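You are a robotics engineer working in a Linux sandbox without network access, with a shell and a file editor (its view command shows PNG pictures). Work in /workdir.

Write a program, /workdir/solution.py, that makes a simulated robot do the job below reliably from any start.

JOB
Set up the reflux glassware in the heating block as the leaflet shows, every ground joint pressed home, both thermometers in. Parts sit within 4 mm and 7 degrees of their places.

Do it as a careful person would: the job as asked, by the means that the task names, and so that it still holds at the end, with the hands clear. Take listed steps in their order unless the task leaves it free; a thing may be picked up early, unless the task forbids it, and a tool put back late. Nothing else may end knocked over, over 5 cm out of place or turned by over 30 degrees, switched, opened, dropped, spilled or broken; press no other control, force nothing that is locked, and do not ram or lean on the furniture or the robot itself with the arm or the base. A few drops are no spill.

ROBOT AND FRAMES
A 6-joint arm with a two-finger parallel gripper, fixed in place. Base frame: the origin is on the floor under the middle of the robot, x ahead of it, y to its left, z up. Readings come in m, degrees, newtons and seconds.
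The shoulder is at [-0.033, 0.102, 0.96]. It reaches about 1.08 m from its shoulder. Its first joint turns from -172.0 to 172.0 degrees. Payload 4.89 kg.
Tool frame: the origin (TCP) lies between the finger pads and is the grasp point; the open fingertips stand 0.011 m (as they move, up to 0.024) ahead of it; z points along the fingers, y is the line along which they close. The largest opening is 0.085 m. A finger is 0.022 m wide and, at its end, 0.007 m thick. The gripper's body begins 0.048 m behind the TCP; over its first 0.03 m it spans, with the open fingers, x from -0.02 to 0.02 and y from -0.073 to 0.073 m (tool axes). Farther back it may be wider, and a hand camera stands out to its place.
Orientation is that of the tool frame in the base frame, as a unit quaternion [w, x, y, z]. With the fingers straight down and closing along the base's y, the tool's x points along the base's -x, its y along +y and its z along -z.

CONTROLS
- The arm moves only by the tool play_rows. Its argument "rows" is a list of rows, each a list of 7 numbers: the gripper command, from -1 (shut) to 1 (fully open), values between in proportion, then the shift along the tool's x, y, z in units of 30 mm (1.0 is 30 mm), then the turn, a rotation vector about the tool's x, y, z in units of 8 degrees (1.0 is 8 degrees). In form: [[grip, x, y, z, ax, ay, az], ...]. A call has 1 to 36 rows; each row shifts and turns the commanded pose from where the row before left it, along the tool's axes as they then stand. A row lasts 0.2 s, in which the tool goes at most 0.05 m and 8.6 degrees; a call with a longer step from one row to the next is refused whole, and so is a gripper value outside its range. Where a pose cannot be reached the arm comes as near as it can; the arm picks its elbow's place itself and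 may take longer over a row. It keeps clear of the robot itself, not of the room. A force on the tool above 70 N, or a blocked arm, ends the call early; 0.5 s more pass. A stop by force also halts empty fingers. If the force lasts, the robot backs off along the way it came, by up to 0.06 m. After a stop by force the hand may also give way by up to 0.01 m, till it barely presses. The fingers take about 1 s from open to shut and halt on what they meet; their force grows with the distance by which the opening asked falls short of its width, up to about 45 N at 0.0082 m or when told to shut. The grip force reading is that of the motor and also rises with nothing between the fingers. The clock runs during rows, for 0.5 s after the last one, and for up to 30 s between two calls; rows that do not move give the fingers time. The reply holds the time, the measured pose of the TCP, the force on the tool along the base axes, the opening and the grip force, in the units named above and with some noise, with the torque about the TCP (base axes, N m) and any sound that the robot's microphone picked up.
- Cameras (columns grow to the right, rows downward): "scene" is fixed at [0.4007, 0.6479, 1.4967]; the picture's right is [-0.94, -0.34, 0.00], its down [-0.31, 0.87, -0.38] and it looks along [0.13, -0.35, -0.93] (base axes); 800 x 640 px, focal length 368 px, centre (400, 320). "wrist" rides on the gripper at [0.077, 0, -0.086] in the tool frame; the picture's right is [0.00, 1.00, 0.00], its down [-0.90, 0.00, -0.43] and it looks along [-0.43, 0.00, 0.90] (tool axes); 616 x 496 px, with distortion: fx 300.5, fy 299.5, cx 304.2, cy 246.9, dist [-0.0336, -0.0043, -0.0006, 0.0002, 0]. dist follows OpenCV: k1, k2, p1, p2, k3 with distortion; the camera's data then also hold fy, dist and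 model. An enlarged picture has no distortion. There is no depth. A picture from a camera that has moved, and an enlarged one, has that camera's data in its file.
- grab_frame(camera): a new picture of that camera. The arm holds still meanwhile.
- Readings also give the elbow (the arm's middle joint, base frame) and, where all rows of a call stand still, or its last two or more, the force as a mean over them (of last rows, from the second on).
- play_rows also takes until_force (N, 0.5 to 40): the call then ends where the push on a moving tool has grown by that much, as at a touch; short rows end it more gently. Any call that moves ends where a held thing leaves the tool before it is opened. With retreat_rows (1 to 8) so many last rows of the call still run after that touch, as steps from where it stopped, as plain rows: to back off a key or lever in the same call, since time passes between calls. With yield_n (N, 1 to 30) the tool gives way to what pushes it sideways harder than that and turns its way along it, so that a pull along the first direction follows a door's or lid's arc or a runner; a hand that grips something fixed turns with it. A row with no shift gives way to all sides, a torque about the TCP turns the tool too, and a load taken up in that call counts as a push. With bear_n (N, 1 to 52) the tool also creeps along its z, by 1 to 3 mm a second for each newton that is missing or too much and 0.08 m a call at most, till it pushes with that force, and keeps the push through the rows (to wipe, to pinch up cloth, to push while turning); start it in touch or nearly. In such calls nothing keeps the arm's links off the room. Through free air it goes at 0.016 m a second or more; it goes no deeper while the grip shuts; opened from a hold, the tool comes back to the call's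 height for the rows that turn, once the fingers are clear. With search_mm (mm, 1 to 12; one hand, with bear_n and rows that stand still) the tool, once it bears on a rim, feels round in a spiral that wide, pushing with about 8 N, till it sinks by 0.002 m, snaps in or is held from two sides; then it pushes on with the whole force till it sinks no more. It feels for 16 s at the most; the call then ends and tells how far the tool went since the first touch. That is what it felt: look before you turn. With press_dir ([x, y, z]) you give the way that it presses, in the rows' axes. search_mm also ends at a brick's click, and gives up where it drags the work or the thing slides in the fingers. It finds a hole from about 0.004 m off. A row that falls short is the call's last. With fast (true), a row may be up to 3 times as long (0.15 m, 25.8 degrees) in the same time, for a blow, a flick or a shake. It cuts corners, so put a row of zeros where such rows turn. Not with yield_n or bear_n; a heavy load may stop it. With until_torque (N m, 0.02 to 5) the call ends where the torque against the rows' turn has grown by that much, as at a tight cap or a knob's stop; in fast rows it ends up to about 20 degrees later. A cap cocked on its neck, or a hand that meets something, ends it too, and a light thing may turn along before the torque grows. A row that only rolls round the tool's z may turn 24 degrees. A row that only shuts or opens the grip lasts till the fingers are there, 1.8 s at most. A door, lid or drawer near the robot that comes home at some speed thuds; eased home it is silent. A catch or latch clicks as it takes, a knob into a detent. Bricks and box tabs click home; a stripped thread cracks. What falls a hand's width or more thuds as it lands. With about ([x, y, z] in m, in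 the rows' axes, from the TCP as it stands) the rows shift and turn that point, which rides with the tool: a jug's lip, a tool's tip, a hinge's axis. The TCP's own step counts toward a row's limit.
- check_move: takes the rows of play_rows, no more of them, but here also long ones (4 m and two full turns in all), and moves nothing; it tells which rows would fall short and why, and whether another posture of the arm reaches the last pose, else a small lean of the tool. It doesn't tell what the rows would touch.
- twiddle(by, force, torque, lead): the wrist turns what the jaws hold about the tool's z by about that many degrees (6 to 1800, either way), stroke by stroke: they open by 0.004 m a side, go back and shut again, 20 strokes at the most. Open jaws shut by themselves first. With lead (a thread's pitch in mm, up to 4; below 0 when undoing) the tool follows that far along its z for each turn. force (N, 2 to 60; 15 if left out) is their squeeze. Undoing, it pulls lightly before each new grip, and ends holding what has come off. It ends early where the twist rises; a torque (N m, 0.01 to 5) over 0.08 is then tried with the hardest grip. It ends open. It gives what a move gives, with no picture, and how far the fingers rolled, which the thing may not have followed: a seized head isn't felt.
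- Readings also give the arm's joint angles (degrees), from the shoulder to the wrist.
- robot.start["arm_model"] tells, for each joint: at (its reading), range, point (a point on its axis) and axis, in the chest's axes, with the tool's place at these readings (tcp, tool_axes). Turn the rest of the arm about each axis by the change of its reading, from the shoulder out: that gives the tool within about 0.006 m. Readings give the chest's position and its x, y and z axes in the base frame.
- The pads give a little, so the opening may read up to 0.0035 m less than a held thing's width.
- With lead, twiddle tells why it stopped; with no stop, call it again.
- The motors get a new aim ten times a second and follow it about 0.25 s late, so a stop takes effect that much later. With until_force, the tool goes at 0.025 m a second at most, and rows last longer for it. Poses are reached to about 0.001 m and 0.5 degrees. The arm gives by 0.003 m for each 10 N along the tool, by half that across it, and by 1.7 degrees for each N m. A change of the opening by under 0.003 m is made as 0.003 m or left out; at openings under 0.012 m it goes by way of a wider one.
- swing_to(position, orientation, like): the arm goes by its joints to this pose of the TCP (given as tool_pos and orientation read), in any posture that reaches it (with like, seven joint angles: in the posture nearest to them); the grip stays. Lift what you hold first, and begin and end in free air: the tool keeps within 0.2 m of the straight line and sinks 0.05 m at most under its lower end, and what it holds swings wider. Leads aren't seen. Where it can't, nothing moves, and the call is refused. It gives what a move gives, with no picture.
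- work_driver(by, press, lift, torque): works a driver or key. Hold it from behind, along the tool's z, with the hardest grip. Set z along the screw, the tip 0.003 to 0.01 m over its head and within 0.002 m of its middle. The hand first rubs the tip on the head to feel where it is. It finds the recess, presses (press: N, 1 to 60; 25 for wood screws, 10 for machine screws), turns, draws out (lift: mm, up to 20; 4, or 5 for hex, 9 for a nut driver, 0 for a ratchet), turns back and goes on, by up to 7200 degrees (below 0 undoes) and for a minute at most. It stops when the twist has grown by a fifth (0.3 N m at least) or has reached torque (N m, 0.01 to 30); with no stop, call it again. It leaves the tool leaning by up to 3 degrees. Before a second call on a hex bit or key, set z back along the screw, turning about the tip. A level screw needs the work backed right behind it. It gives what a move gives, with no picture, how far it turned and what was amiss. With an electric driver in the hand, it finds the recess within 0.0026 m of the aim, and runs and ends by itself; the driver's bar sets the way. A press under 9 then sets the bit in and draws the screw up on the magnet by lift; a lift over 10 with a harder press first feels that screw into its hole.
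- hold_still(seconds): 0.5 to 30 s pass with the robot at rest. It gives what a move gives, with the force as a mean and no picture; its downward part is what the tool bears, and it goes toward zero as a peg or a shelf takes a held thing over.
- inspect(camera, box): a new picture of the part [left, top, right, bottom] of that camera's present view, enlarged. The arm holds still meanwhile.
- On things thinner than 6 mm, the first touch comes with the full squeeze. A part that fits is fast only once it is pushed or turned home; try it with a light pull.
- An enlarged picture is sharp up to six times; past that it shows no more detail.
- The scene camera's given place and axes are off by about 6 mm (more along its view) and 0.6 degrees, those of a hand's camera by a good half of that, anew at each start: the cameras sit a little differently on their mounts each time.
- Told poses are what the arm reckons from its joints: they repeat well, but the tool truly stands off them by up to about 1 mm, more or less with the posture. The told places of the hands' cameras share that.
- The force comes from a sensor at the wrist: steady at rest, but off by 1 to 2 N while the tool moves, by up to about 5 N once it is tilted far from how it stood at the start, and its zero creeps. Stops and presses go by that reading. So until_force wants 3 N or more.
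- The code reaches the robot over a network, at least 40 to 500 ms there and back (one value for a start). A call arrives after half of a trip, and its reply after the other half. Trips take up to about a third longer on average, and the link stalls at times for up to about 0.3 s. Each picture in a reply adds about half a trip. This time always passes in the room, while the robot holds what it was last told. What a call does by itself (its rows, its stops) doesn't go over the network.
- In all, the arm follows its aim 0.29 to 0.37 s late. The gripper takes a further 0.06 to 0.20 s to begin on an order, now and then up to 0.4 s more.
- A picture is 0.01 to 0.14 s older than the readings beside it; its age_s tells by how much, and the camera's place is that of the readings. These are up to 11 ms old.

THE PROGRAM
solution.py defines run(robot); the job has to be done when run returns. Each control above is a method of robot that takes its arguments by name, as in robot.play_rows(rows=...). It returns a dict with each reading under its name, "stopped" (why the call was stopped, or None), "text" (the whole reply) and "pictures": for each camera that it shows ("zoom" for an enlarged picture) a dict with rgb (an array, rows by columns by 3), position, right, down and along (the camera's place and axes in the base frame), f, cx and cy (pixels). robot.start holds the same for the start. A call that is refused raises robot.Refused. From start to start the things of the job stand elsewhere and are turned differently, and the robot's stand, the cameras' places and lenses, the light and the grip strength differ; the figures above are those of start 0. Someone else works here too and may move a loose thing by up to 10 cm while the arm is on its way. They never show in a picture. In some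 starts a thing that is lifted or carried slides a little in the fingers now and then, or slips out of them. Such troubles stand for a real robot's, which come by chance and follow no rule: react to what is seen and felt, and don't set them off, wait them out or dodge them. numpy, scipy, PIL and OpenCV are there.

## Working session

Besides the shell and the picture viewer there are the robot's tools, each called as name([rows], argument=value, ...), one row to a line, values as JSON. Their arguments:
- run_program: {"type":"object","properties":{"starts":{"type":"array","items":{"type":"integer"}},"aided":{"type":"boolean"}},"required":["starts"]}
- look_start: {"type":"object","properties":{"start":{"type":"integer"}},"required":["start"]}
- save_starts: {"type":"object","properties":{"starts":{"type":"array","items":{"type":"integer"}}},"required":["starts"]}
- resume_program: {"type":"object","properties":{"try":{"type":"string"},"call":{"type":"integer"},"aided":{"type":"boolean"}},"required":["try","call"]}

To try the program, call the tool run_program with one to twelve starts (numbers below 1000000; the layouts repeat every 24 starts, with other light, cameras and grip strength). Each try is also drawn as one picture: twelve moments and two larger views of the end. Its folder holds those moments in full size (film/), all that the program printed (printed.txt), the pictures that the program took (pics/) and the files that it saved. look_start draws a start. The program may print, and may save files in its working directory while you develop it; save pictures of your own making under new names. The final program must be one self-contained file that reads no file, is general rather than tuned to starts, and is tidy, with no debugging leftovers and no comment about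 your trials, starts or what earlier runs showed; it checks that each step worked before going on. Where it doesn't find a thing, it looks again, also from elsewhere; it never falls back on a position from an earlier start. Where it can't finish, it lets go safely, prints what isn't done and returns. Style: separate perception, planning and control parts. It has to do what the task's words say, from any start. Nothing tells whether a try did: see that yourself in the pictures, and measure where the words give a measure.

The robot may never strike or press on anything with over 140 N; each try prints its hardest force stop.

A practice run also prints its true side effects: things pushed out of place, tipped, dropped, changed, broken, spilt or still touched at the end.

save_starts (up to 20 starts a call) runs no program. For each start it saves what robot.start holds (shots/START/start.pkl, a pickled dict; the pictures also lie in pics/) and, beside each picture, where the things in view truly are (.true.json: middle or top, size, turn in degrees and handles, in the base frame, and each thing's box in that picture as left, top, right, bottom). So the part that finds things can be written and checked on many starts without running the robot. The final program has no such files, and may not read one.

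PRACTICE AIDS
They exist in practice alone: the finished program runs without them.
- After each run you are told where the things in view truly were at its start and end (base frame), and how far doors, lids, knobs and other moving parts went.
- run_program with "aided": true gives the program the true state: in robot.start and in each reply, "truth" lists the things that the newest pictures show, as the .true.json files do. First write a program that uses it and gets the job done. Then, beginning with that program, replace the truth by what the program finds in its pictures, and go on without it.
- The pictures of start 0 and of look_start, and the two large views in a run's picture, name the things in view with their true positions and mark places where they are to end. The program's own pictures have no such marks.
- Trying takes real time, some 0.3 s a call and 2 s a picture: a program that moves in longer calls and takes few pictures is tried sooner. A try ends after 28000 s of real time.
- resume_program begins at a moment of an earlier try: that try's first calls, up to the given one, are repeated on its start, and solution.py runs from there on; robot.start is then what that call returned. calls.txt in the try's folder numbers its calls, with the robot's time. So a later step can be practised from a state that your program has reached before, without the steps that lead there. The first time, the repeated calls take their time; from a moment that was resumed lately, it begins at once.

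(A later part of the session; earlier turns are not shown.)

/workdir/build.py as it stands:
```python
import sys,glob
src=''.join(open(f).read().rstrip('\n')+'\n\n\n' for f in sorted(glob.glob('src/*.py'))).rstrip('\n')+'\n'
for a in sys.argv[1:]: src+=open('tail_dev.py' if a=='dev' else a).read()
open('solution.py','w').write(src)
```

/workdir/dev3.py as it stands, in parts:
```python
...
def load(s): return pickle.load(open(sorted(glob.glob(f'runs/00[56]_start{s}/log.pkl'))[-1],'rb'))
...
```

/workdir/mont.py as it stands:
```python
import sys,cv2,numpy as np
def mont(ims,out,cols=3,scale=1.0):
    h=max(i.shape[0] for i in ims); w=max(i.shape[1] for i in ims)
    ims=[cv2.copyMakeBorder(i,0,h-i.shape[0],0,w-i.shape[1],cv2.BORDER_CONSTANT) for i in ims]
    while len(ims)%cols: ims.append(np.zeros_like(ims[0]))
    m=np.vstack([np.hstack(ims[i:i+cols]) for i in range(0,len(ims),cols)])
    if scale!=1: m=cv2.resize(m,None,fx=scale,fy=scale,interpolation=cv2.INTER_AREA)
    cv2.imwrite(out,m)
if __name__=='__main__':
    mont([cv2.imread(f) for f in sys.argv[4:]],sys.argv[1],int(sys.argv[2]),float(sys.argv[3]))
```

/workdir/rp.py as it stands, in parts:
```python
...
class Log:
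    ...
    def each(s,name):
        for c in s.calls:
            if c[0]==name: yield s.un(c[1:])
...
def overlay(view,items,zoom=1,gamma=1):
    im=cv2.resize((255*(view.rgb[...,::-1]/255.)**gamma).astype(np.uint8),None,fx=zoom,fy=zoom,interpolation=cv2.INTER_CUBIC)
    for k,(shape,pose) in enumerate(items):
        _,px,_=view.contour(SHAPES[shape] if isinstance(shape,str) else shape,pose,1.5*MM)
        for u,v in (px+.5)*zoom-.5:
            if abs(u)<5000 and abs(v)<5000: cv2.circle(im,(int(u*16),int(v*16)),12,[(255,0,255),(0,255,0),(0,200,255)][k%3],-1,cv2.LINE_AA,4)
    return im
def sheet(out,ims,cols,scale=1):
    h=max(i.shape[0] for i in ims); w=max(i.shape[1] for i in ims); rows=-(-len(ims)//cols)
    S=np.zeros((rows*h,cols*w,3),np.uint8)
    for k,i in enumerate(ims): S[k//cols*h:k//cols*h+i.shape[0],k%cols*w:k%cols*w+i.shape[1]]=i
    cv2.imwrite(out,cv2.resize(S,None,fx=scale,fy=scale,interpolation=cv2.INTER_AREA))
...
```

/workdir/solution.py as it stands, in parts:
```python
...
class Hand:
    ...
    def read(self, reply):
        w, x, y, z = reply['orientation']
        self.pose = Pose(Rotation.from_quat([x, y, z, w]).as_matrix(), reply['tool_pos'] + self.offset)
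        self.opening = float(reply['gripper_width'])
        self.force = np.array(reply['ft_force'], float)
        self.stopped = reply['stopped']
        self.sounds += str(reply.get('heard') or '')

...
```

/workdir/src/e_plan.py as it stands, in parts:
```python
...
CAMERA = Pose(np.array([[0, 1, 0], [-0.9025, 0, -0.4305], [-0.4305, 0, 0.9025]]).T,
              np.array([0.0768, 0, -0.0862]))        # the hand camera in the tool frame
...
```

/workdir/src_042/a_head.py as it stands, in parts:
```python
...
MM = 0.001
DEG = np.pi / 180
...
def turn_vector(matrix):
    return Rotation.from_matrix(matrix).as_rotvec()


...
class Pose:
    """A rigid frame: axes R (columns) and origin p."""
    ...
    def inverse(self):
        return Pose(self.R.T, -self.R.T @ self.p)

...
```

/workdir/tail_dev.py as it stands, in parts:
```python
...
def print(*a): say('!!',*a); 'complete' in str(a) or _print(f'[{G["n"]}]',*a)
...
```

```bash
cd /workdir && python build.py dev && python -c "import ast;ast.parse(open('solution.py').read())"
```

```text
(no output)
```

run_program(starts=[236,238,217,220])

```text
start 236: the program ran to its end; ended at 842 s after 352 calls; force stops 0; side effects: none; picture: runs/043_start236/film.png
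truly, at the start (base frame, m): heating block middle [0.618, 0.649, 0.759], turned 70.0 degrees; reaction vial middle [0.517, 0.444, 0.78], turned 110.0 degrees; stem thermometer middle [0.798, 0.383, 0.831], turned -48.0 degrees; dial thermometer middle [0.819, 0.433, 0.767], turned -107.0 degrees; two-necked head middle [0.629, 0.373, 0.749], turned -180.0 degrees; thermometer adapter middle [0.499, 0.866, 0.751], turned 51.0 degrees; air condenser middle [0.405, 0.841, 0.811], turned -50.0 degrees; drying tube middle [0.368, 0.738, 0.75], turned -154.0 degrees
truly, at the end (base frame, m): heating block middle [0.618, 0.649, 0.759], turned 70.0 degrees; reaction vial middle [0.618, 0.649, 0.788], turned -101.0 degrees; stem thermometer middle [0.619, 0.652, 0.862], turned -110.0 degrees; dial thermometer middle [0.6, 0.603, 0.785], turned 42.0 degrees; two-necked head middle [0.625, 0.672, 0.849], turned 72.0 degrees; thermometer adapter middle [0.619, 0.653, 0.885], turned -178.0 degrees; air condenser middle [0.632, 0.694, 0.927], turned -56.0 degrees; drying tube middle [0.632, 0.697, 1.004], turned 179.0 degrees
[352] snaps 4 END mounted 7 clock 842 cpu 233 rss 499

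start 238: the program ran to its end; ended at 1160 s after 480 calls; force stops 0; side effects: none; picture: runs/043_start238/film.png
truly, at the start (base frame, m): heating block middle [0.734, 0.435, 0.759], turned -126.0 degrees; reaction vial middle [0.617, 0.354, 0.78], turned -61.0 degrees; stem thermometer middle [0.873, 0.213, 0.831], turned -46.0 degrees; dial thermometer middle [0.649, 0.264, 0.757], turned 95.0 degrees; two-necked head middle [0.802, 0.166, 0.749], turned 46.0 degrees; thermometer adapter middle [0.51, 0.55, 0.751], turned 110.0 degrees; air condenser middle [0.554, 0.582, 0.811], turned -24.0 degrees; drying tube middle [0.583, 0.518, 0.75], turned -38.0 degrees; glassware stand middle [0.604, 0.559, 0.757], turned -24.0 degrees
truly, at the end (base frame, m): heating block middle [0.734, 0.435, 0.759], turned -126.0 degrees; reaction vial middle [0.733, 0.434, 0.788], turned 25.0 degrees; stem thermometer middle [0.732, 0.432, 0.862], turned -171.0 degrees; dial thermometer middle [0.763, 0.474, 0.785], turned 136.0 degrees; two-necked head middle [0.719, 0.416, 0.849], turned -127.0 degrees; thermometer adapter middle [0.731, 0.432, 0.885], turned 129.0 degrees; air condenser middle [0.705, 0.397, 0.927], turned -140.0 degrees; drying tube middle [0.703, 0.395, 1.004], turned 106.0 degrees
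[141] Setback with the dial thermometer: its hole in the heating block was not found.
[480] snaps 4 END mounted 7 clock 1160 cpu 239 rss 548

start 217: the program ran to its end; ended at 4484 s after 1943 calls; force stops 0; side effects: none; picture: runs/043_start217/film.png
truly, at the start (base frame, m): heating block middle [0.606, 0.464, 0.759], turned -136.0 degrees; reaction vial middle [0.317, 0.798, 0.78], turned -55.0 degrees; stem thermometer middle [0.851, 0.407, 0.831], turned -47.0 degrees; dial thermometer middle [0.782, 0.254, 0.75], turned -91.0 degrees; two-necked head middle [0.726, 0.488, 0.749], turned 149.0 degrees; thermometer adapter middle [0.483, 0.628, 0.751], turned -163.0 degrees; air condenser middle [0.453, 0.795, 0.811], turned -38.0 degrees; drying tube middle [0.504, 0.493, 0.75], turned 25.0 degrees
truly, at the end (base frame, m): heating block middle [0.607, 0.464, 0.759], turned -136.0 degrees; reaction vial middle [0.607, 0.464, 0.788], turned 1.0 degrees; stem thermometer middle [0.851, 0.407, 0.831], turned -47.0 degrees; dial thermometer middle [0.642, 0.498, 0.785], turned 127.0 degrees; two-necked head middle [0.592, 0.45, 0.85], turned -137.0 degrees; thermometer adapter middle [0.391, 0.64, 0.751], turned 153.0 degrees; air condenser middle [0.453, 0.795, 0.811], turned -38.0 degrees; drying tube middle [0.504, 0.493, 0.75], turned 25.0 degrees
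[148] Setback with the dial thermometer: its hole in the heating block was not found.
[285] Setback with the dial thermometer: its hole in the heating block was not found.
[431] Setback with the dial thermometer: its hole in the heating block was not found.
[562] Setback with the dial thermometer: its hole in the heating block was not found.
[699] Setback with the dial thermometer: its hole in the heating block was not found.
[845] Setback with the dial thermometer: its hole in the heating block was not found.
[980] Setback with the dial thermometer: its hole in the heating block was not found.
[1194] Setback with the two-necked head: it does not go into its place.
[1344] Setback with the thermometer adapter: it does not go into its place.
[1421] Setback with the thermometer adapter: it does not go into its place.
[1497] Setback with the thermometer adapter: it does not go into its place.
[1641] Setback with the thermometer adapter: it does not go into its place.
[1719] Setback with the thermometer adapter: it does not go into its place.
[1796] Setback with the thermometer adapter: it does not go into its place.
[1933] Setback with the thermometer adapter: it does not go into its place.
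[1943] Not done: the thermometer adapter is not mounted; the stem thermometer is not mounted; the air condenser is not mounted; the drying tube is not mounted.
[1943] snaps 0 END mounted 3 clock 4484 cpu 810 rss 931

start 220: the program ran to its end; ended at 1214 s after 527 calls; force stops 0; side effects: none; picture: runs/043_start220/film.png
truly, at the start (base frame, m): heating block middle [0.62, 0.619, 0.759], turned 15.0 degrees; reaction vial middle [0.412, 0.667, 0.78], turned 71.0 degrees; stem thermometer middle [0.661, 0.299, 0.831], turned -75.0 degrees; dial thermometer middle [0.716, 0.573, 0.75], turned 63.0 degrees; two-necked head middle [0.498, 0.404, 0.749], turned 55.0 degrees; thermometer adapter middle [0.368, 0.862, 0.751], turned -31.0 degrees; air condenser middle [0.456, 0.824, 0.811], turned -53.0 degrees; drying tube middle [0.512, 0.535, 0.75], turned -128.0 degrees; glassware stand middle [0.657, 0.32, 0.765], turned -75.0 degrees
truly, at the end (base frame, m): heating block middle [0.62, 0.619, 0.759], turned 15.0 degrees; reaction vial middle [0.621, 0.619, 0.788], turned 178.0 degrees; stem thermometer middle [0.623, 0.62, 0.862], turned -75.0 degrees; dial thermometer middle [0.572, 0.608, 0.785], turned 94.0 degrees; two-necked head middle [0.643, 0.625, 0.849], turned 15.0 degrees; thermometer adapter middle [0.623, 0.62, 0.885], turned -159.0 degrees; air condenser middle [0.665, 0.631, 0.927], turned -103.0 degrees; drying tube middle [0.667, 0.632, 1.004], turned 134.0 degrees; glassware stand middle [0.657, 0.32, 0.765], turned -75.0 degrees
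[161] Setback with the dial thermometer: its hole in the heating block was not found.
[275]    heard thud
[275]    STOPPED stopped in row 6: the held thing left the tool; the commanded pose is now the me
[276] Setback with the two-necked head: it slipped out of the fingers.
[453] Setback with the drying tube: it has been moved.
[527] snaps 4 END mounted 7 clock 1214 cpu 292 rss 540
```

```bash
cd /workdir && cut -c1-230 runs/043_start217/verbose.txt | head -90
```

```text
[ 22 p11 ]    find_block_and_leaflet ['leaflet', 'block'] 9.2s
[ 29 p14 ]    calibrate [ -3.   1. -16.] [-0.   0.3  0.8] z 0.7417  0.92 0.89 0.97 0.7s
[ 29 p14 ]    find_racks {'short rack': array([497.5, 761.4, 741.7]), 'long rack': array([837.9, 424.2, 741.7])} 9.3s
[ 33 p16 ]    find_in_rack condenser 1.47 0.3s
[ 33 p16 ]    find_in_rack stem 0.92 0.2s
[ 46 p22 ]    calibrate [ -1.7   0.5 -15.4] [-0.   0.3  0.4] z 0.7409  0.95 0.96 0.96 0.96 0.98 0.97 1.4s
[ 46 p22 ]    find_in_rack condenser 1.48 0.3s
[ 46 p22 ]    find_in_rack stem 1.01 0.2s
[ 46 p22 ]    unknown_spots 6 0.2s
[ 58 p28 ]    find_on_bench vial 1.15 0.60 0.53 0.49  3.7s
[ 58 p28 ]    find_on_bench dial 1.15 0.80 0.56 0.50  5.4s
[ 58 p28 ]    find_on_bench head 0.86 0.48 0.48 0.47  8.1s
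[ 58 p28 ]    find_on_bench adapter 1.02 0.65 0.48  0.8s
[ 58 p28 ]    find_on_bench tube 0.96 0.96 0.67 0.57  2.3s
[ 58 p28 ] == vial clock 151 cpu 58 rss 366
[ 60 p29 ]    find_on_bench vial 1.14 0.70 0.31 0.26  0.2s
[ 62 p30 ]    refine vial 1.03  0.1s
[ 62 p30 ]    grasp_to_mount vial cost 0.0 lean 0 open 14 3.6s
[ 65 p31 ]    still_there vial True 0.86 0.1s
[ 67 p31 ]    close_on [ 0.7 -0.2  0.3] w 27.6 F [0.3 0.  0.5] 0.0s
[ 71 p32 ]    regard_carrier vial 0.90 0.90 0.2s
[ 73 p34 ]    find_in_hand vial d [-0.1  0.4 -4.6] [-0.  0.  0.] prior  post  0.7s
[ 79 p34 ]    move touch(4) to seat [ 0.2 -0.3 -5. ] F [ 0.3 -0.1  0.7] w 27.6 0.0s
[ 88 p38 ]    find_stack lean [-0.2  0.4] yaw 30.0 vial  0.3s
[ 88 p38 ]    find_in_seat vial 0.96 proud -0.3  0.0s
[ 88 p38 ] == dial clock 239 cpu 68 rss 366
[ 90 p39 ]    find_on_bench dial 1.10 0.71 0.46 0.40  0.6s
[ 92 p40 ]    refine dial 1.06  0.2s
[ 92 p40 ]    grasp_to_mount dial cost 2.0 lean 47 open 14 1.1s
[ 95 p41 ]    still_there dial True 1.16 0.1s
[ 97 p41 ]    close_on [0.3 0.2 0.1] w 31.5 F [-0.6  0.4  0.4] 0.0s
[100 p42 ]    regard_carrier dial 0.68 0.69 0.1s
[102 p44 ]    find_in_hand dial d [ 0.1 -0.1  0.1] [ 0.1  0.  -0.1] prior  post  1.2s
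[106 p44 ]    move touch(4) to seat [-0.1 -0.2 25.5] F [-0.7  0.5  0. ] w 31.5 0.0s
[108 p44 ]    move touch(9) to seat [ 0.  -0.2 25.4] F [-0.6  0.5 -0.1] w 31.5 0.0s
[110 p45 ]    regard_carrier dial 0.74 0.74 0.1s
[112 p47 ]    find_in_hand dial d [0.  0.  4.1] [ 0.1  0.4 -0.1] prior  post  1.1s
[116 p47 ]    move touch(4) to seat [ 0.6  0.5 29.4] F [-0.1  0.9 -0.5] w 31.5 0.0s
[118 p48 ]    regard_carrier dial 0.72 0.73 0.2s
[120 p50 ]    find_in_hand dial d [  0.3 -11.2   3.9] [-0.1 -9.6  0.1] prior  post  1.1s
[124 p50 ]    move touch(4) to seat [-0.1  0.3 28.6] F [-0.6  0.3  0.3] w 31.5 0.0s
[126 p50 ]    move touch(9) to seat [ 0.   0.4 28.4] F [-0.8  0.5  0. ] w 31.5 0.0s
[128 p51 ]    regard_carrier dial 0.76 0.76 0.2s
[130 p53 ]    find_in_hand dial d [0.  0.2 0.1] [ 0.1  0.2 -0.1] prior  post  1.1s
[135 p53 ]    move touch(4) to seat [-1.5 -0.2 25.8] F [-0.4  0.6  0. ] w 31.5 0.0s
[137 p53 ]    move touch(9) to seat [-1.7 -0.4 25.8] F [-0.7  0.6  0. ] w 31.5 0.0s
[139 p54 ]    regard_carrier dial 0.75 0.75 0.2s
[141 p56 ]    find_in_hand dial d [ 0.  -0.2  4.3] [ 0.1  0.1 -0.1] prior  post  1.1s
[147 p56 ]    move touch(4) to seat [-0.7 -1.2 29.8] F [-0.5  0.5 -0.3] w 31.5 0.0s
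[148 p56 ] !! Setback with the dial thermometer: its hole in the heating block was not found.
[152 p56 ]    move touch(3) to seat [-338.   218.5   -5.3] F [-0.6  1.  -0.3] w 31.5 0.0s
[177 p67 ]    find_block_and_leaflet ['leaflet', 'block'] 5.1s
[185 p70 ]    calibrate [ -2.2   0.4 -13.8] [-0.1  0.3  0.5] z 0.7395  0.92 0.84 0.94 0.6s
[185 p70 ]    find_racks {'short rack': array([497.7, 762.1, 739.5]), 'long rack': array([838.4, 424.9, 739.5])} 4.7s
[189 p72 ]    find_in_rack condenser 1.43 0.3s
[189 p72 ]    find_in_rack stem 0.98 0.3s
[202 p78 ]    calibrate [ -1.4   0.5 -15.7] [-0.1  0.2  0.5] z 0.7411  0.86 0.95 0.89 0.92 0.94 0.92 1.4s
[202 p78 ]    find_in_rack condenser 1.45 0.2s
[202 p78 ]    find_in_rack stem 1.00 0.3s
[202 p78 ]    unknown_spots 6 0.2s
[214 p84 ]    find_on_bench dial 1.16 0.84 0.67 0.52  6.9s
[214 p84 ]    find_on_bench head 0.90 0.53 0.49 0.48  8.5s
[214 p84 ]    find_on_bench adapter 1.03 0.64 0.54  0.7s
[214 p84 ]    find_on_bench tube 0.99 0.99 0.72 0.60  2.1s
[218 p86 ]    find_stack lean [-0.2 -0. ] yaw 30.0 vial  0.1s
[218 p86 ] == dial clock 553 cpu 133 rss 460
[220 p87 ]    find_on_bench dial 1.14 0.83 0.54 0.49  0.6s
[222 p88 ]    refine dial 1.15  0.2s
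[222 p88 ]    grasp_to_mount dial cost 0.9 lean 32 open 14 1.7s
[225 p89 ]    still_there dial True 1.29 0.1s
[227 p89 ]    close_on [-0.   0.7 -0.5] w 31.5 F [-0.4  0.3 -0.4] 0.0s
[230 p90 ]    regard_carrier dial 0.81 0.81 0.2s
[232 p92 ]    find_in_hand dial d [-0.3 -0.5  0.8] [ 0.4 -0.1 -0.2] prior  post  1.1s
[237 p92 ]    move touch(4) to seat [ 0.2  0.2 26.8] F [-0.6  0.3  0.3] w 31.5 0.0s
[239 p92 ]    move touch(9) to seat [ 0.5  0.4 26.7] F [-0.5  0.5  0.5] w 31.5 0.0s
[241 p93 ]    regard_carrier dial 0.79 0.80 0.2s
[243 p95 ]    find_in_hand dial d [-0.4  0.2  1.6] [ 0.7 -0.2 -0.4] prior  post  1.1s
[247 p95 ]    move touch(4) to seat [-0.7 -0.7 27.9] F [-0.6  0.6  0.2] w 31.5 0.0s
[249 p95 ]    move touch(9) to seat [-0.5 -0.5 27.9] F [-0.3  0.7  0.3] w 31.5 0.0s
[251 p96 ]    regard_carrier dial 0.81 0.81 0.2s
[253 p98 ]    find_in_hand dial d [-0.3  2.   2.1] [ 0.4  0.2 -0.3] prior  post  0.9s
[258 p98 ]    move touch(4) to seat [-0.3  0.  28.4] F [-0.6  0.7  0. ] w 31.5 0.0s
[260 p98 ]    move touch(9) to seat [ 0.2  0.3 28.3] F [-0.6  0.5  0.4] w 31.5 0.0s
[262 p99 ]    regard_carrier dial 0.80 0.80 0.1s
[264 p101]    find_in_hand dial d [-0.4  0.6  1.5] [ 0.7  0.3 -0.4] prior  post  1.1s
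[269 p101]    move touch(4) to seat [ 1.   0.  27.8] F [-0.3  0.8  0.1] w 31.5 0.0s
[271 p101]    move touch(9) to seat [ 0.5  0.  27.9] F [-0.5  0.2 -0.2] w 31.5 0.0s
[273 p102]    regard_carrier dial 0.79 0.79 0.1s
[275 p104]    find_in_hand dial d [-0.2  0.7  1.5] [ 0.3  0.3 -0.2] prior  post  1.0s
[282 p104]    move touch(4) to seat [-0.2  1.  27.7] F [-0.6  0.5 -0.2] w 31.5 0.0s
```

```bash
cd /workdir && for s in 238 220 236; do echo == $s; grep -n "calibrate" runs/043_start$s/verbose.txt | cut -c1-200; awk '/== dial/,/== head/' runs/043_start$s/verbose.txt | grep -E "find_in_hand|touch|Setback|grasp_to|close_on" | cut -c1-200 | head -24; done
```

```text
== 238
2:[ 28 p14 ]    calibrate [-0.3 -0.6 -2.7] [-0.2  0.4 -0.2] z 0.7402  0.92 0.89 0.93 0.7s
6:[ 45 p22 ]    calibrate [ 1.1  1.  -2.5] [ 0.1  0.2 -0.3] z 0.7402  0.95 0.95 0.96 0.95 0.96 0.95 1.0s
51:[177 p70 ]    calibrate [ 0.  -1.1 -2. ] [-0.3  0.3  0.1] z 0.7394  0.93 0.86 0.92 0.6s
55:[194 p78 ]    calibrate [ 0.5  0.6 -2.3] [-0.   0.4 -0.5] z 0.7402  0.90 0.94 0.86 0.90 0.86 0.90 1.4s
[ 90 p40 ]    grasp_to_mount dial cost 1.1 lean 47 open 14 1.5s
[ 95 p41 ]    close_on [-0.4 -0.2  0.1] w 31.9 F [ 0.5  1.  -1.1] 0.0s
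[100 p44 ]    find_in_hand dial d [ 1.2 -0.1  1.3] [-0.6  0.2  0.7] prior  post  1.1s
[105 p44 ]    move touch(4) to seat [-0.1 -0.  31.6] F [0.2 0.1 0.1] w 31.6 0.0s
[109 p47 ]    find_in_hand dial d [ 1.1 -0.7  0.7] [-0.5  1.6  0.6] prior  post  1.0s
[114 p47 ]    move touch(4) to seat [-1.1 -1.  31.3] F [ 0.   0.  -0.3] w 31.6 0.0s
[118 p50 ]    find_in_hand dial d [ 0.8 -6.4  0.1] [-0.4  1.3  0.5] prior  post  1.1s
[124 p50 ]    move touch(4) to seat [-0.  -0.1 31. ] F [ 0.   0.1 -0.2] w 31.6 0.0s
[128 p53 ]    find_in_hand dial d [0.9 0.1 0.6] [-0.4  0.4  0.4] prior  post  1.1s
[132 p53 ]    move touch(4) to seat [ 0.7  0.5 31.1] F [ 0.2 -0.1 -0.4] w 31.6 0.0s
[136 p56 ]    find_in_hand dial d [0.9 0.6 0.5] [-0.5  0.6  0.5] prior  post  1.0s
[140 p56 ]    move touch(4) to seat [-0.2  0.5 31. ] F [0.1 0.1 0. ] w 31.6 0.0s
[141 p56 ] !! Setback with the dial thermometer: its hole in the heating block was not found.
[145 p56 ]    move touch(3) to seat [-381.7  212.    -8.5] F [ 0.2  0.1 -0.3] w 31.6 0.0s
[212 p87 ]    grasp_to_mount dial cost 1.1 lean 40 open 14 1.6s
[217 p88 ]    close_on [ 0.8 -0.2  0.1] w 31.6 F [ 0.4 -0.1  0. ] 0.0s
[222 p91 ]    find_in_hand dial d [ 0.2  0.2 -0.2] [-0.1  0.2  0.1] prior  post  1.1s
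[227 p91 ]    move touch(4) to seat [0.4 0.2 0.8] F [-0.1 -0.2 -0.4] w 31.6 0.0s
== 220
2:[ 29 p14 ]    calibrate [-3.8 -1.6 -5.4] [0.2 0.1 0. ] z 0.7392  0.95 0.96 0.95 0.8s
6:[ 46 p22 ]    calibrate [-3.7 -1.  -6.1] [0.3 0.  0.2] z 0.7399  0.96 0.96 0.95 0.95 0.96 0.96 1.4s
51:[197 p78 ]    calibrate [-3.7 -0.9 -4.8] [0.3 0.  0.1] z 0.7388  0.92 0.91 0.92 0.6s
55:[214 p86 ]    calibrate [-4.1 -1.8 -5.9] [0.1 0.1 0.3] z 0.7396  0.81 0.95 0.91 0.93 0.89 0.91 1.3s
[106 p48 ]    grasp_to_mount dial cost 2.7 lean 67 open 14 1.2s
[111 p49 ]    close_on [0.2 0.1 0.2] w 31.1 F [0.5 0.1 1.4] 0.0s
[116 p52 ]    find_in_hand dial d [0.9 0.6 0.2] [-0.4  0.4  0.8] prior  post  1.1s
[122 p52 ]    move touch(4) to seat [-0.3  0.6 29.7] F [-1.   2.6  1.2] w 31.4 0.0s
[126 p55 ]    find_in_hand dial d [1.  0.8 0.3] [-0.4  0.9  0.9] prior  post  1.1s
[131 p55 ]    move touch(4) to seat [-0.2 -0.6 29.6] F [-1.1  2.7  1.1] w 31.4 0.0s
[135 p58 ]    find_in_hand dial d [0.9 4.2 0.5] [-0.4  5.1  0.8] prior  post  1.1s
[140 p58 ]    move touch(4) to seat [-0.2  0.1 30.2] F [-1.5  2.8  1.5] w 31.4 0.0s
[144 p61 ]    find_in_hand dial d [1.  0.3 0.1] [-0.4  0.2  0.8] prior  post  1.2s
[151 p61 ]    move touch(4) to seat [-0.9  0.3 29.5] F [-2.1  2.6  1.8] w 31.4 0.0s
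[155 p64 ]    find_in_hand dial d [ 0.5 -0.1  0. ] [-0.2  0.4  0.6] prior  post  1.1s
[160 p64 ]    move touch(4) to seat [ 1.8  0.2 34. ] F [-1.3  2.5  0.8] w 31.4 0.0s
[161 p64 ] !! Setback with the dial thermometer: its hole in the heating block was not found.
[165 p64 ]    move touch(3) to seat [-290.3  117.6   -4.7] F [0.1 0.  1.1] w 31.4 0.0s
[240 p99 ]    grasp_to_mount dial cost 1.0 lean 40 open 14 1.4s
[245 p100]    close_on [0.3 0.5 0. ] w 31.4 F [0.6 0.8 1.9] 0.0s
[250 p103]    find_in_hand dial d [-0.2  0.1 -0.1] [ 0.1  0.1 -0.1] prior  post  1.1s
[255 p103]    move touch(4) to seat [0.5 0.1 0.1] F [-0.6  1.8  0.3] w 31.4 0.0s
== 236
2:[ 29 p14 ]    calibrate [ 1.4  3.2 -3.7] [-0.3 -0.1  0.3] z 0.7401  0.94 0.94 0.95 0.7s
6:[ 46 p22 ]    calibrate [ 1.5  4.2 -3.2] [-0.2 -0.1  0.2] z 0.7400  0.97 0.96 0.95 0.94 0.97 0.96 1.4s
[106 p48 ]    grasp_to_mount dial cost 6.1 lean 64 open 14 3.4s
[106 p48 ]    grasp_to_mount dial cost 0.8 lean 32 open 14 1.5s
[111 p49 ]    close_on [-0.3  0.3 -0.9] w 32.0 F [-0.1 -0.1  1.8] 0.0s
[116 p49 ]    move touch(3) to seat [-177.3   25.4   -6.3] F [ 1.4 -0.7  0.5] w 32.0 0.0s
[123 p51 ]    grasp_to_mount dial cost 0.8 lean 32 open 14 1.4s
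[128 p52 ]    close_on [0.7 0.2 0. ] w 31.2 F [ 2.  -2.2  0.5] 0.0s
[133 p55 ]    find_in_hand dial d [ 0.7 -0.1  0. ] [-0.7 -0.   0.4] prior  post  1.1s
[138 p55 ]    move touch(4) to seat [0.4 0.1 0.3] F [ 1.7 -2.   0.7] w 31.2 0.0s
```

```bash
cd /workdir && cat > e30.py <<'EOF'
exec(open('rp.py').read())
for run in ('043_start217','043_start238','043_start220','043_start236'):
    L=Log(run)
    print(run,[tuple(np.round(L.pics[i][2]/MM,1)) for i in (0,5,10,20,30,44,len(L.pics)-1)])
    print({k:v for k,v in L.pics[44][0].items() if k not in('rgb','fingers')})
EOF
python e30.py; head -c 1500 runs/043_start217/calls.txt; ls runs/043_start217 runs/043_start217/pics | head -30; cat src/c_vision.py
```

```text
043_start217 [(np.float64(4.2), np.float64(0.6), np.float64(-6.9)), (np.float64(1.5), np.float64(0.5), np.float64(-7.4)), (np.float64(1.2), np.float64(0.8), np.float64(-7.5)), (np.float64(1.2), np.float64(0.9), np.float64(-7.3)), (np.float64(1.1), np.float64(0.9), np.float64(-7.4)), (np.float64(1.2), np.float64(0.9), np.float64(-7.2)), (np.float64(1.4), np.float64(3.4), np.float64(-5.3))]
{'position': array([0.56, 0.42, 0.88]), 'right': array([-0.69,  0.72, -0.  ]), 'down': array([0.21, 0.2 , 0.96]), 'along': array([ 0.69,  0.66, -0.29]), 'f': 315.9, 'cx': 306.5, 'cy': 283.2, 'age_s': 0.047}
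043_start238 [(np.float64(-0.0), np.float64(0.8), np.float64(0.1)), (np.float64(0.0), np.float64(0.9), np.float64(-0.0)), (np.float64(0.1), np.float64(0.9), np.float64(-0.2)), (np.float64(0.1), np.float64(0.8), np.float64(-0.1)), (np.float64(0.1), np.float64(0.8), np.float64(-0.1)), (np.float64(0.1), np.float64(0.9), np.float64(-0.2)), (np.float64(0.1), np.float64(0.9), np.float64(-0.1))]
{'position': array([0.69, 0.37, 0.87]), 'right': array([-0.81,  0.58, -0.02]), 'down': array([0.16, 0.25, 0.95]), 'along': array([ 0.56,  0.77, -0.3 ]), 'f': 283.5, 'cx': 307.8, 'cy': 256.1, 'age_s': 0.048}
043_start220 [(np.float64(0.8), np.float64(-0.4), np.float64(-0.0)), (np.float64(0.9), np.float64(-0.4), np.float64(-0.2)), (np.float64(0.9), np.float64(-0.4), np.float64(-0.1)), (np.float64(0.9), np.float64(-0.4), np.float64(-0.1)), (np.float64(0.9), np.float64(-0.4), np.float64(-0.1)), (np.float64(0.9), np.float64(-0.4), np.float64(-0.1)), (np.float64(0.8), np.float64(-0.4), np.float64(-0.1))]
{'position': array([0.52, 0.44, 0.93]), 'right': array([-0.86,  0.5 ,  0.  ]), 'down': array([0.21, 0.36, 0.91]), 'along': array([ 0.46,  0.79, -0.42]), 'f': 726.4, 'cx': 299.8, 'cy': 369.6, 'age_s': 0.025}
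043_start236 [(np.float64(0.9), np.float64(-0.5), np.float64(-0.4)), (np.float64(0.9), np.float64(-0.6), np.float64(-0.3)), (np.float64(1.0), np.float64(-0.6), np.float64(-0.3)), (np.float64(1.1), np.float64(-0.6), np.float64(-0.3)), (np.float64(1.1), np.float64(-0.6), np.float64(-0.2)), (np.float64(1.2), np.float64(-0.6), np.float64(-0.2)), (np.float64(1.2), np.float64(-0.7), np.float64(-0.2))]
{'position': array([0.52, 0.47, 0.93]), 'right': array([-0.87,  0.5 ,  0.  ]), 'down': array([0.21, 0.36, 0.91]), 'along': array([ 0.45,  0.79, -0.42]), 'f': 714.2, 'cx': 312.2, 'cy': 390.9, 'age_s': 0.039}
1 5.1 s play_rows
2 5.2 s inspect
3 8.8 s play_rows
4 9.0 s inspect
5 12.3 s play_rows
6 12.4 s inspect
7 16.3 s play_rows
8 16.5 s inspect
9 19.2 s play_rows
10 19.4 s inspect
11 23.0 s play_rows
12 23.2 s inspect
13 26.8 s play_rows
14 27.0 s inspect
15 30.4 s play_rows
16 30.6 s inspect
17 34.1 s play_rows
18 34.3 s inspect
19 37.6 s play_rows
20 37.8 s inspect
21 41.1 s play_rows
22 41.3 s inspect
23 58.9 s play_rows
24 59.1 s inspect
25 67.7 s play_rows
26 68.7 s play_rows
27 68.9 s inspect
28 74.4 s play_rows
29 74.6 s inspect
30 88.1 s play_rows
31 88.3 s inspect
32 92.7 s play_rows
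33 92.9 s inspect
34 99.6 s play_rows
35 99.8 s inspect
36 103.8 s play_rows
37 104.0 s inspect
38 108.0 s play_rows
39 108.2 s inspect
40 111.5 s play_rows
41 111.7 s inspect
42 120.2 s play_rows
43 122.5 s play_rows
44 122.7 s inspect
45 126.4 s play_rows
46 126.5 s inspect
47 134.4 s play_rows
48 134.6 s inspect
49 138.2 s play_rows
50 138.4 s inspect
51 141.4 s play_rows
52 141.6 s inspect
53 144.9 s play_rows
54 145.1 s inspect
55 147.8 s play_rows
56 148.0 s inspect
57 151.3 s play_rows
58 151.5 s inspect
59 174.2 s play_rows
60 174.3 s inspect
61 178.8 s play_rows
62 179.0 s inspect
63 184.7 s play_rows
64 187.9 s play_rows
65 188.1 s inspect
66 190.9 s play_rows
67 192.6 s play_rows
68 195.4 s play_rows
69 204.3 s play_rows
70 207.3 s play_rows
71 207.5 s inspect
72 207.9 s inspect
73 208.2 s inspect
74 210.7 s play_rows
75 212.8 s play_rows
76 214.9 s play_rows
77 218.2 s play_rowsruns/043_start217:
calls.txt
film
film.png
log.pkl
pics
printed.txt
solution.py
verbose.txt

runs/043_start217/pics:
000_scene.json
000_scene.png
000_wrist.json
000_wrist.png
003_zoom.json
003_zoom.png
005_zoom.json
005_zoom.png
008_zoom.json
008_zoom.png
010_zoom.json
010_zoom.png
013_zoom.json
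013_zoom.png
015_zoom.json
015_zoom.png
018_zoom.json
018_zoom.png
020_zoom.json
# ======================================================================================
# Perception
# ======================================================================================

class View:
    """An undistorted picture with the place of its camera."""

    def __init__(self, picture, mount, fingers):
        """fingers: balls (x, y, z, radius) in the camera's frame that block its sight."""
        self.rgb = picture['rgb']
        self.f = float(picture['f'])
        self.middle = np.array([picture['cx'], picture['cy']]) - 0.5
        self.size = np.array(self.rgb.shape[1::-1])
        u, _, vt = np.linalg.svd(np.c_[picture['right'], picture['down'], picture['along']])
        self.told = Pose(u @ vt, np.array(picture['position'], float))
        self.camera = self.told @ mount
        self.fingers = fingers[fingers[:, 2] > 2 * fingers[:, 3]]
        self.heeded = self.unblocked = self._beside_fingers(1 * MM)

    def _beside_fingers(self, margin):
        mask = np.ones(self.rgb.shape[:2], np.float32)
        for x, y, z, r in self.fingers:
            column, row = self.middle + self.f * np.array([x, y]) / z
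            cv2.circle(mask, (int(column), int(row)), int(self.f * (r + margin) / z), 0, -1)
        return mask

    def project(self, points):
        v = self.camera.to_local(points)
        return self.middle + self.f * v[..., :2] / np.maximum(v[..., 2:], 1e-3)

    def holds(self, pixels, margin=3):
        return ((pixels > margin) & (pixels < self.size - 1 - margin)).all(-1)

    def shows(self, pixels):
        """Which pixels lie in the picture and beside the fingers."""
        column, row = np.clip(pixels, 0, self.size - 1).astype(int).T
        return self.holds(pixels) & (self.unblocked[row, column] > 0)

    def scale(self, point):
        """Pixels per metre at that point."""
        return self.f / max(self.camera.to_local(point)[2], 0.02)

    def scale_at(self, height):
        """Pixels per metre where the middle of the picture meets that height."""
        sight = self.camera.R @ [*((self.size / 2 - self.middle) / self.f), 1]
        return self.f * abs(sight[2]) / (self.camera.p[2] - height)

    def contour(self, shape, pose, step):
        """World points of the shape's visible edges, their pixels and their normals in the picture."""
        points, tangents = shape.contour(pose.to_local(self.camera.p), step)
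        points = pose.to_world(points)
        pixels = self.project(points)
        along = unit(self.project(points + 1e-4 * tangents @ pose.R.T) - pixels)
        return points, pixels, np.c_[along[:, 1], -along[:, 0]]

    @lru_cache(maxsize=12)
    def blurred(self, sigma):
        return cv2.GaussianBlur(np.sqrt(self.rgb.astype(np.float32) + 8), (0, 0), sigma)

    @lru_cache(maxsize=16)
    def grain(self):
        """Per pixel, the direction of fine edges as a doubled angle; 1 long where one is clear."""
        fine = self.blurred(blur_step(0.7)) - self.blurred(blur_step(2.8))
        gx = cv2.Sobel(fine, cv2.CV_32F, 1, 0)
        gy = cv2.Sobel(fine, cv2.CV_32F, 0, 1)
        xx, yy, xy = (cv2.GaussianBlur(t.sum(2), (0, 0), 1.0) for t in (gx * gx, gy * gy, gx * gy))
        noise = np.float32(4 * np.percentile(xx + yy, 40) + 1e-3)
        return np.dstack([xx - yy, 2 * xy]) / (xx + yy + noise)[..., None]

    @lru_cache(maxsize=16)
    def tint(self):
        """Per pixel, red against blue and green against both, as logarithms."""
        r, g, b = np.moveaxis(2 * np.log(self.blurred(2.0)), 2, 0)
        return np.dstack([r - b, g - (r + b) / 2])

    def blind_to(self, hulls):
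        """From now on, searches pass over what lies in front of or behind these sets of points."""
        self.heeded = self._beside_fingers(6 * MM)
        for points in hulls:
            depth = self.camera.to_local(points)[:, 2] - 0.03
            ahead, behind = depth > 0, depth <= 0
            share = (depth[ahead][:, None] / (depth[ahead][:, None] - depth[behind]))[..., None]
            cut = points[ahead][:, None] * (1 - share) + points[behind] * share
            if ahead.any():
                corners = np.clip(self.project(np.r_[points[ahead], cut.reshape(-1, 3)]), -30000, 30000)
                cv2.fillConvexPoly(self.heeded, cv2.convexHull(corners.astype(np.int32)), 0)
        self.field.cache_clear()

    @lru_cache(maxsize=16)
    def field(self, sigma, signed):
        """What searches match: the grain, or if signed the way to the brighter side; then what is heeded."""
        if signed:
            slope = np.dstack(np.gradient(np.log(self.blurred(sigma).sum(2)))[::-1]) * sigma
            values = slope / (np.linalg.norm(slope, axis=2, keepdims=True) + 0.04) * self.heeded[..., None]
        else:
            values = cv2.GaussianBlur(self.grain() * self.heeded[..., None], (0, 0), sigma)
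        return np.dstack([values, self.heeded]).astype(np.float32)


def blur_step(sigma):
    """The nearest of a few degrees of blur (px), so that blurred pictures can be used again."""
    return 2 ** (round(2 * np.log2(max(sigma, 0.7))) / 2)


def sample(image, pixels):
    """Image values at a (rows, columns, 2) array of pixels; 0 outside."""
    return cv2.remap(image, np.asarray(pixels, np.float32), None, cv2.INTER_LINEAR)


def doubled(normals):
    return np.c_[normals[:, 0] ** 2 - normals[:, 1] ** 2, 2 * normals[:, 0] * normals[:, 1]]


def nearest_edges(view, pixels, normals, reach):
    """For each contour pixel, the offset along its normal to the likeliest edge, and a weight."""
    image = view.blurred(blur_step(reach / 6))
    step = max(0.5, reach / 10)
    offsets = np.arange(-round(reach / step) - 2, round(reach / step) + 3) * step
    line = pixels[:, None] + offsets[None, :, None] * normals[:, None]
    beside = (normals[:, ::-1] * [-1, 1])[:, None] * max(1.5, reach / 5)
    profile = sum(sample(image, line + k * beside) for k in (-1, 0, 1))
    slope = np.linalg.norm(profile[:, 2:] - profile[:, :-2], axis=2)
    offsets, line = offsets[1:-1], line[:, 1:-1]
    agrees = np.clip((sample(view.grain(), line) * doubled(normals)[:, None]).sum(2), 0, 1)
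    peak = (slope[:, 1:-1] >= slope[:, :-2]) & (slope[:, 1:-1] > slope[:, 2:])
    merit = np.sqrt(slope) * agrees * np.exp(-(offsets / reach) ** 2)
    best = np.argmax(merit[:, 1:-1] * peak, 1) + 1
    rows = np.arange(len(best))
    a, b, c = slope[rows, best - 1], slope[rows, best], slope[rows, best + 1]
    offset = offsets[best] + step * np.clip((a - c) / (2 * (a - 2 * b + c) - 1e-6), -0.5, 0.5)
    return offset, agrees[rows, best] * peak[rows, best - 1] * view.holds(pixels, reach + 3)


def edge_equations(view, shape, pose, reach, step):
    """Contour points, the way each moves its edge (px per m), the edge's offset (px) and a weight."""
    points, pixels, normals = view.contour(shape, pose, step)
    inside = view.shows(pixels)
    if not inside.any():
        return np.zeros((0, 3)), np.zeros((0, 3)), np.zeros(0), np.zeros(0)
    points, pixels, normals = points[inside], pixels[inside], normals[inside]
    reach = max(reach * view.scale(points.mean(0)), 1.5)
    offset, weight = nearest_edges(view, pixels, normals, reach)
    v = view.camera.to_local(points)
    way = np.c_[normals, -(normals * v[:, :2]).sum(1) / v[:, 2]] * (view.f / v[:, 2:])
    spread = reach / 2.5
    return points, way @ view.camera.R.T, offset, weight / (1 + (offset / spread) ** 2) / spread ** 2


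def fit(views, shape, pose, freedom, axes=np.eye(3), pivot=None, reaches=(2.5, 1.8, 1.2, 0.8, 0.6, 0.5, 0.5)):
    """Moves the pose till the shape's edges lie on those of the pictures.

    freedom: how far the pose may be off, as three shifts along and three turns about the axes.
    """
    freedom = np.maximum(np.asarray(freedom, float), 1e-7)
    pivot = np.zeros(3) if pivot is None else pivot
    moved = np.zeros(6)
    for reach in np.repeat(reaches, 2):
        about = pose.to_world(pivot)
        normal, pull = np.diag(1 / freedom ** 2), -moved / freedom ** 2
        for view in views:
            points, way, offset, weight = edge_equations(view, shape, pose, reach * MM, 1.5 * MM)
            rows = np.c_[way @ axes, np.cross(points - about, way) @ axes]
            normal += rows.T @ (rows * weight[:, None])
            pull += rows.T @ (offset * weight)
        step = np.linalg.solve(normal, pull)
        pose = pose.turned(axes @ step[3:], about).shifted(axes @ step[:3])
        moved += step
    return pose


def support(views, shape, pose):
    """The share of the shape's edges that the pictures show where they should be."""
    values = []
    for view in views:
        _, pixels, normals = view.contour(shape, pose, 1.5 * MM)
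        inside = view.shows(pixels)
        if inside.any():
            values.append((sample(view.grain(), pixels[None, inside])[0] * doubled(normals[inside])).sum(1))
    return float(np.concatenate(values).mean()) if values else 0.0


def sweep(views, shape, poses, shifts, tolerance, step=4 * MM, signed=False, fewest=0):
    """Edge support of every pose at every shift: an array of poses by shifts.

    signed: only outlines count that are brighter inside than outside.
    fewest: so many edge points count in any case, so that no pose gains by hiding faint ones.
    """
    scores = np.zeros((len(poses), len(shifts)), np.float32)
    counts = np.zeros_like(scores)
    whole = np.ones((len(poses), 1), np.float32)
    for view in views:
        values = view.field(blur_step(tolerance * view.scale(poses[0].p)), signed)
        moves = (shifts @ view.camera.R).astype(np.float32)
        for i, pose in enumerate(poses):
            points, _, normals = view.contour(shape, pose, step)
            if not len(points):
                continue
            v = view.camera.to_local(points).astype(np.float32)
            zoom = np.float32(view.f) / np.maximum(v[:, 2] + moves[:, 2:], np.float32(1e-3))
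            seen = cv2.remap(values, (v[:, 0] + moves[:, :1]) * zoom + np.float32(view.middle[0]),
                             (v[:, 1] + moves[:, 1:2]) * zoom + np.float32(view.middle[1]), cv2.INTER_NEAREST)
            wanted = (normals if signed else doubled(normals)).astype(np.float32)
            scores[i] += seen[..., 0] @ wanted[:, 0] + seen[..., 1] @ wanted[:, 1]
            counts[i] += seen[..., 2].sum(1)
            whole[i] = max(whole[i], len(points))
    return scores / np.maximum(counts, np.maximum(0.85 * whole, fewest))
```

save_starts(starts=[217,238,220,236])

```text
shots/217: start.pkl, pics/000_scene.true.json, pics/000_wrist.true.json
shots/238: start.pkl, pics/000_scene.true.json, pics/000_wrist.true.json
shots/220: start.pkl, pics/000_scene.true.json, pics/000_wrist.true.json
shots/236: start.pkl, pics/000_scene.true.json, pics/000_wrist.true.json
```

```bash
cd /workdir && cat > e31.py <<'EOF'
exec(open('rp.py').read())
import os
for s in sorted(int(x) for x in os.listdir('shots') if x.isdigit()):
    st=pickle.load(open(f'shots/{s}/start.pkl','rb'))
    w,x,y,z=st['orientation']; T=Pose(Rotation.from_quat([x,y,z,w]).as_matrix(),np.array(st['tool_pos']))
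    p=st['pictures']['wrist']; R=np.c_[p['right'],p['down'],p['along']]
    C=T.inverse()@Pose(R,np.array(p['position']))
    print(s,(C.p-CAMERA.p)/MM,turn_vector(CAMERA.R.T@C.R)/DEG,p['rgb'].shape[:2],round(p['f']),'tool',np.array(st['tool_pos'])/MM, 'chest',np.array(st['chest position'])/MM,'model tcp',(np.array(st['arm_model']['tcp'])+st['chest position']-st['tool_pos'])/MM)
print(st.keys()); print(st['text'][:1500])
EOF
python e31.py
```

```text
0 [-0.6  -0.35  0.2 ] [ 0.   -0.06  0.03] (496, 616) 300 tool [ 316.2  417.4 1052.9] chest [  0.   -0.1 960. ] model tcp [ 0.1 -0.2  0. ]
1 [-0.5  0.7 -0.1] [ 0.09 -0.07 -0.05] (496, 616) 300 tool [ 250.5  377.1 1109.1] chest [  0.1   0.1 960. ] model tcp [0.3 0.1 0. ]
2 [-0.8  -0.45  0.3 ] [-0.04  0.04  0.07] (496, 616) 300 tool [ 243.7  449.5 1019.6] chest [ -0.1   0.1 959.9] model tcp [ 0.   0.1 -0.2]
3 [-0.63 -0.76  0.45] [ 0.08 -0.06 -0.16] (496, 616) 300 tool [ 537.9  155.6 1010.4] chest [  0.1   0.  959.7] model tcp [ 0.3 -0.1 -0.4]
4 [-0.    1.11  0.1 ] [-0.02  0.03  0.05] (496, 616) 300 tool [   8.2  449.1 1043. ] chest [  0.   -0.1 960.1] model tcp [ 0.  -0.1  0.1]
5 [0.  1.3 0.1] [-0.02  0.01  0.04] (496, 616) 300 tool [ 143.7  510.4 1091.3] chest [  0.1  -0.  960.1] model tcp [0.  0.3 0.1]
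6 [ 1.4  -0.24  0.4 ] [-0.05  0.01  0.01] (496, 616) 300 tool [ 574.3  276.6 1073.9] chest [ -0.   -0.1 960. ] model tcp [-0.1 -0.1 -0.1]
7 [-0.6 -1.3  0.1] [ 0.02 -0.02  0.02] (496, 616) 300 tool [ 385.3  420.6 1027.3] chest [  0.   -0.1 960.1] model tcp [-0.1 -0.3  0.1]
8 [-0.9  0.9  0.1] [-0.01 -0.   -0.  ] (496, 616) 300 tool [ 520.3  207.8 1094.1] chest [ -0.   0. 960.] model tcp [0.1 0.1 0. ]
9 [0.7 1.  0.2] [-0.07 -0.01  0.03] (496, 616) 300 tool [ 329.   332.9 1073. ] chest [  0.2   0.1 960.2] model tcp [0.3 0.1 0.2]
10 [-0.3   0.95  0.1 ] [-0.04 -0.03 -0.03] (496, 616) 300 tool [ 385.4  498.4 1056.4] chest [  0.1   0.1 959.9] model tcp [ 0.3 -0.1 -0.2]
11 [0.8  0.96 0.1 ] [ 0.02 -0.12  0.02] (496, 616) 300 tool [ 196.   466.8 1114.8] chest [  0.   0. 960.] model tcp [ 0.  -0.1  0.1]
20 [-0.13 -1.37  0.26] [-0.04  0.06  0.05] (496, 616) 300 tool [ 549.7  108.4 1028.1] chest [  0.   -0.2 960.1] model tcp [ 0.  -0.6  0.1]
22 [-1.1  0.5 -0. ] [-0.02 -0.   -0.04] (496, 616) 300 tool [ 465.1  444.5 1088.8] chest [  0.   -0.  959.8] model tcp [ 0.3 -0.2 -0.1]
44 [0.57 0.48 0.15] [-0.02  0.    0.13] (496, 616) 300 tool [ 530.5   79.3 1065.1] chest [  0.    0.1 960. ] model tcp [ 0.2 -0.2  0. ]
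46 [ 0.18 -0.67  0.03] [-0.05 -0.08  0.06] (496, 616) 300 tool [ 370.   328.2 1021.4] chest [  0.    0.1 959.9] model tcp [ 0.   0.2 -0.1]
217 [-4.22  0.6   6.91] [0.09 0.   0.05] (496, 616) 300 tool [ 403.8  206.2 1064.3] chest [  0.1   0.1 960.2] model tcp [0.1 0.  0.2]
220 [-0.8  -0.45  0.  ] [ 0.   -0.    0.01] (496, 616) 300 tool [ 550.   106.6 1007.2] chest [  0.1   0.  960. ] model tcp [ 0.1 -0.3  0.1]
236 [-0.9 -0.5  0.4] [-0.01  0.02 -0.06] (496, 616) 300 tool [ 427.9  420.8 1088.2] chest [  0.1   0.2 959.9] model tcp [ 0.1  0.2 -0.2]
238 [ 0.   0.8 -0.1] [-0.09  0.06  0.  ] (496, 616) 300 tool [ 436.9  360.8 1073.5] chest [ -0.1   0.1 960. ] model tcp [-0.2  0.1  0.2]
dict_keys(['stopped', 'text', 'clock', 'tool_pos', 'orientation', 'ft_force', 'ft_torque', 'gripper_width', 'grip_force', 'joint angles', 'elbow', 'chest position', 'chest axes', 'pictures', 'arm_model'])
clock: 0.0
tool_pos: [0.4369, 0.3608, 1.0735]
orientation: [0.0, 0.0, 1.0, 0.0]
ft_force: [0.0, 0.0, 0.0]
ft_torque: [0.0, 0.0, 0.0]
gripper_width: 0.0852
grip_force: 0.0
joint angles: [28.9, 2.5, 0.0, 97.7, 100.2, 90.0, 28.8]
elbow: [0.0729, 0.015, 1.385]
chest position: [-0.0001, 0.0001, 0.96]
chest axes: [[1.0, 0.0, 0.0], [0.0, 1.0, 0.0], [0.0, 0.0, 1.0]]
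```

```bash
cd /workdir && cat > e32.py <<'EOF'
exec(open('rp.py').read())
ims=[]
for run in ('043_start238','043_start220'):
    L=Log(run)
    H=[(a,r) for a,k,r in L.each('find_in_hand') if a[1]=='dial']
    for a,r in (H[0],H[1],H[5]):
        vs,_,tool,gr=a[:4]
        print(run,vs[0].index,'axis in tool',r.axis,'p',r.p/MM)
        for v in vs: ims.append(overlay(v,[('dial',tool@r)],1))
sheet('o.png',ims,4,0.8)
EOF
python e32.py
```

```text
043_start238 42 axis in tool [-0.73 -0.02 -0.68] p [47.45  1.22 59.42]
043_start238 45 axis in tool [-0.75 -0.01 -0.66] p [47.48  1.07 60.29]
043_start238 89 axis in tool [-0.64 -0.   -0.77] p [41.47  0.2  64.86]
043_start220 50 axis in tool [-0.92 -0.02 -0.39] p [62.6   0.92 37.  ]
043_start220 53 axis in tool [-0.93 -0.02 -0.38] p [62.6   1.03 36.8 ]
043_start220 101 axis in tool [-0.64  0.   -0.77] p [41.25 -0.22 64.38]
```

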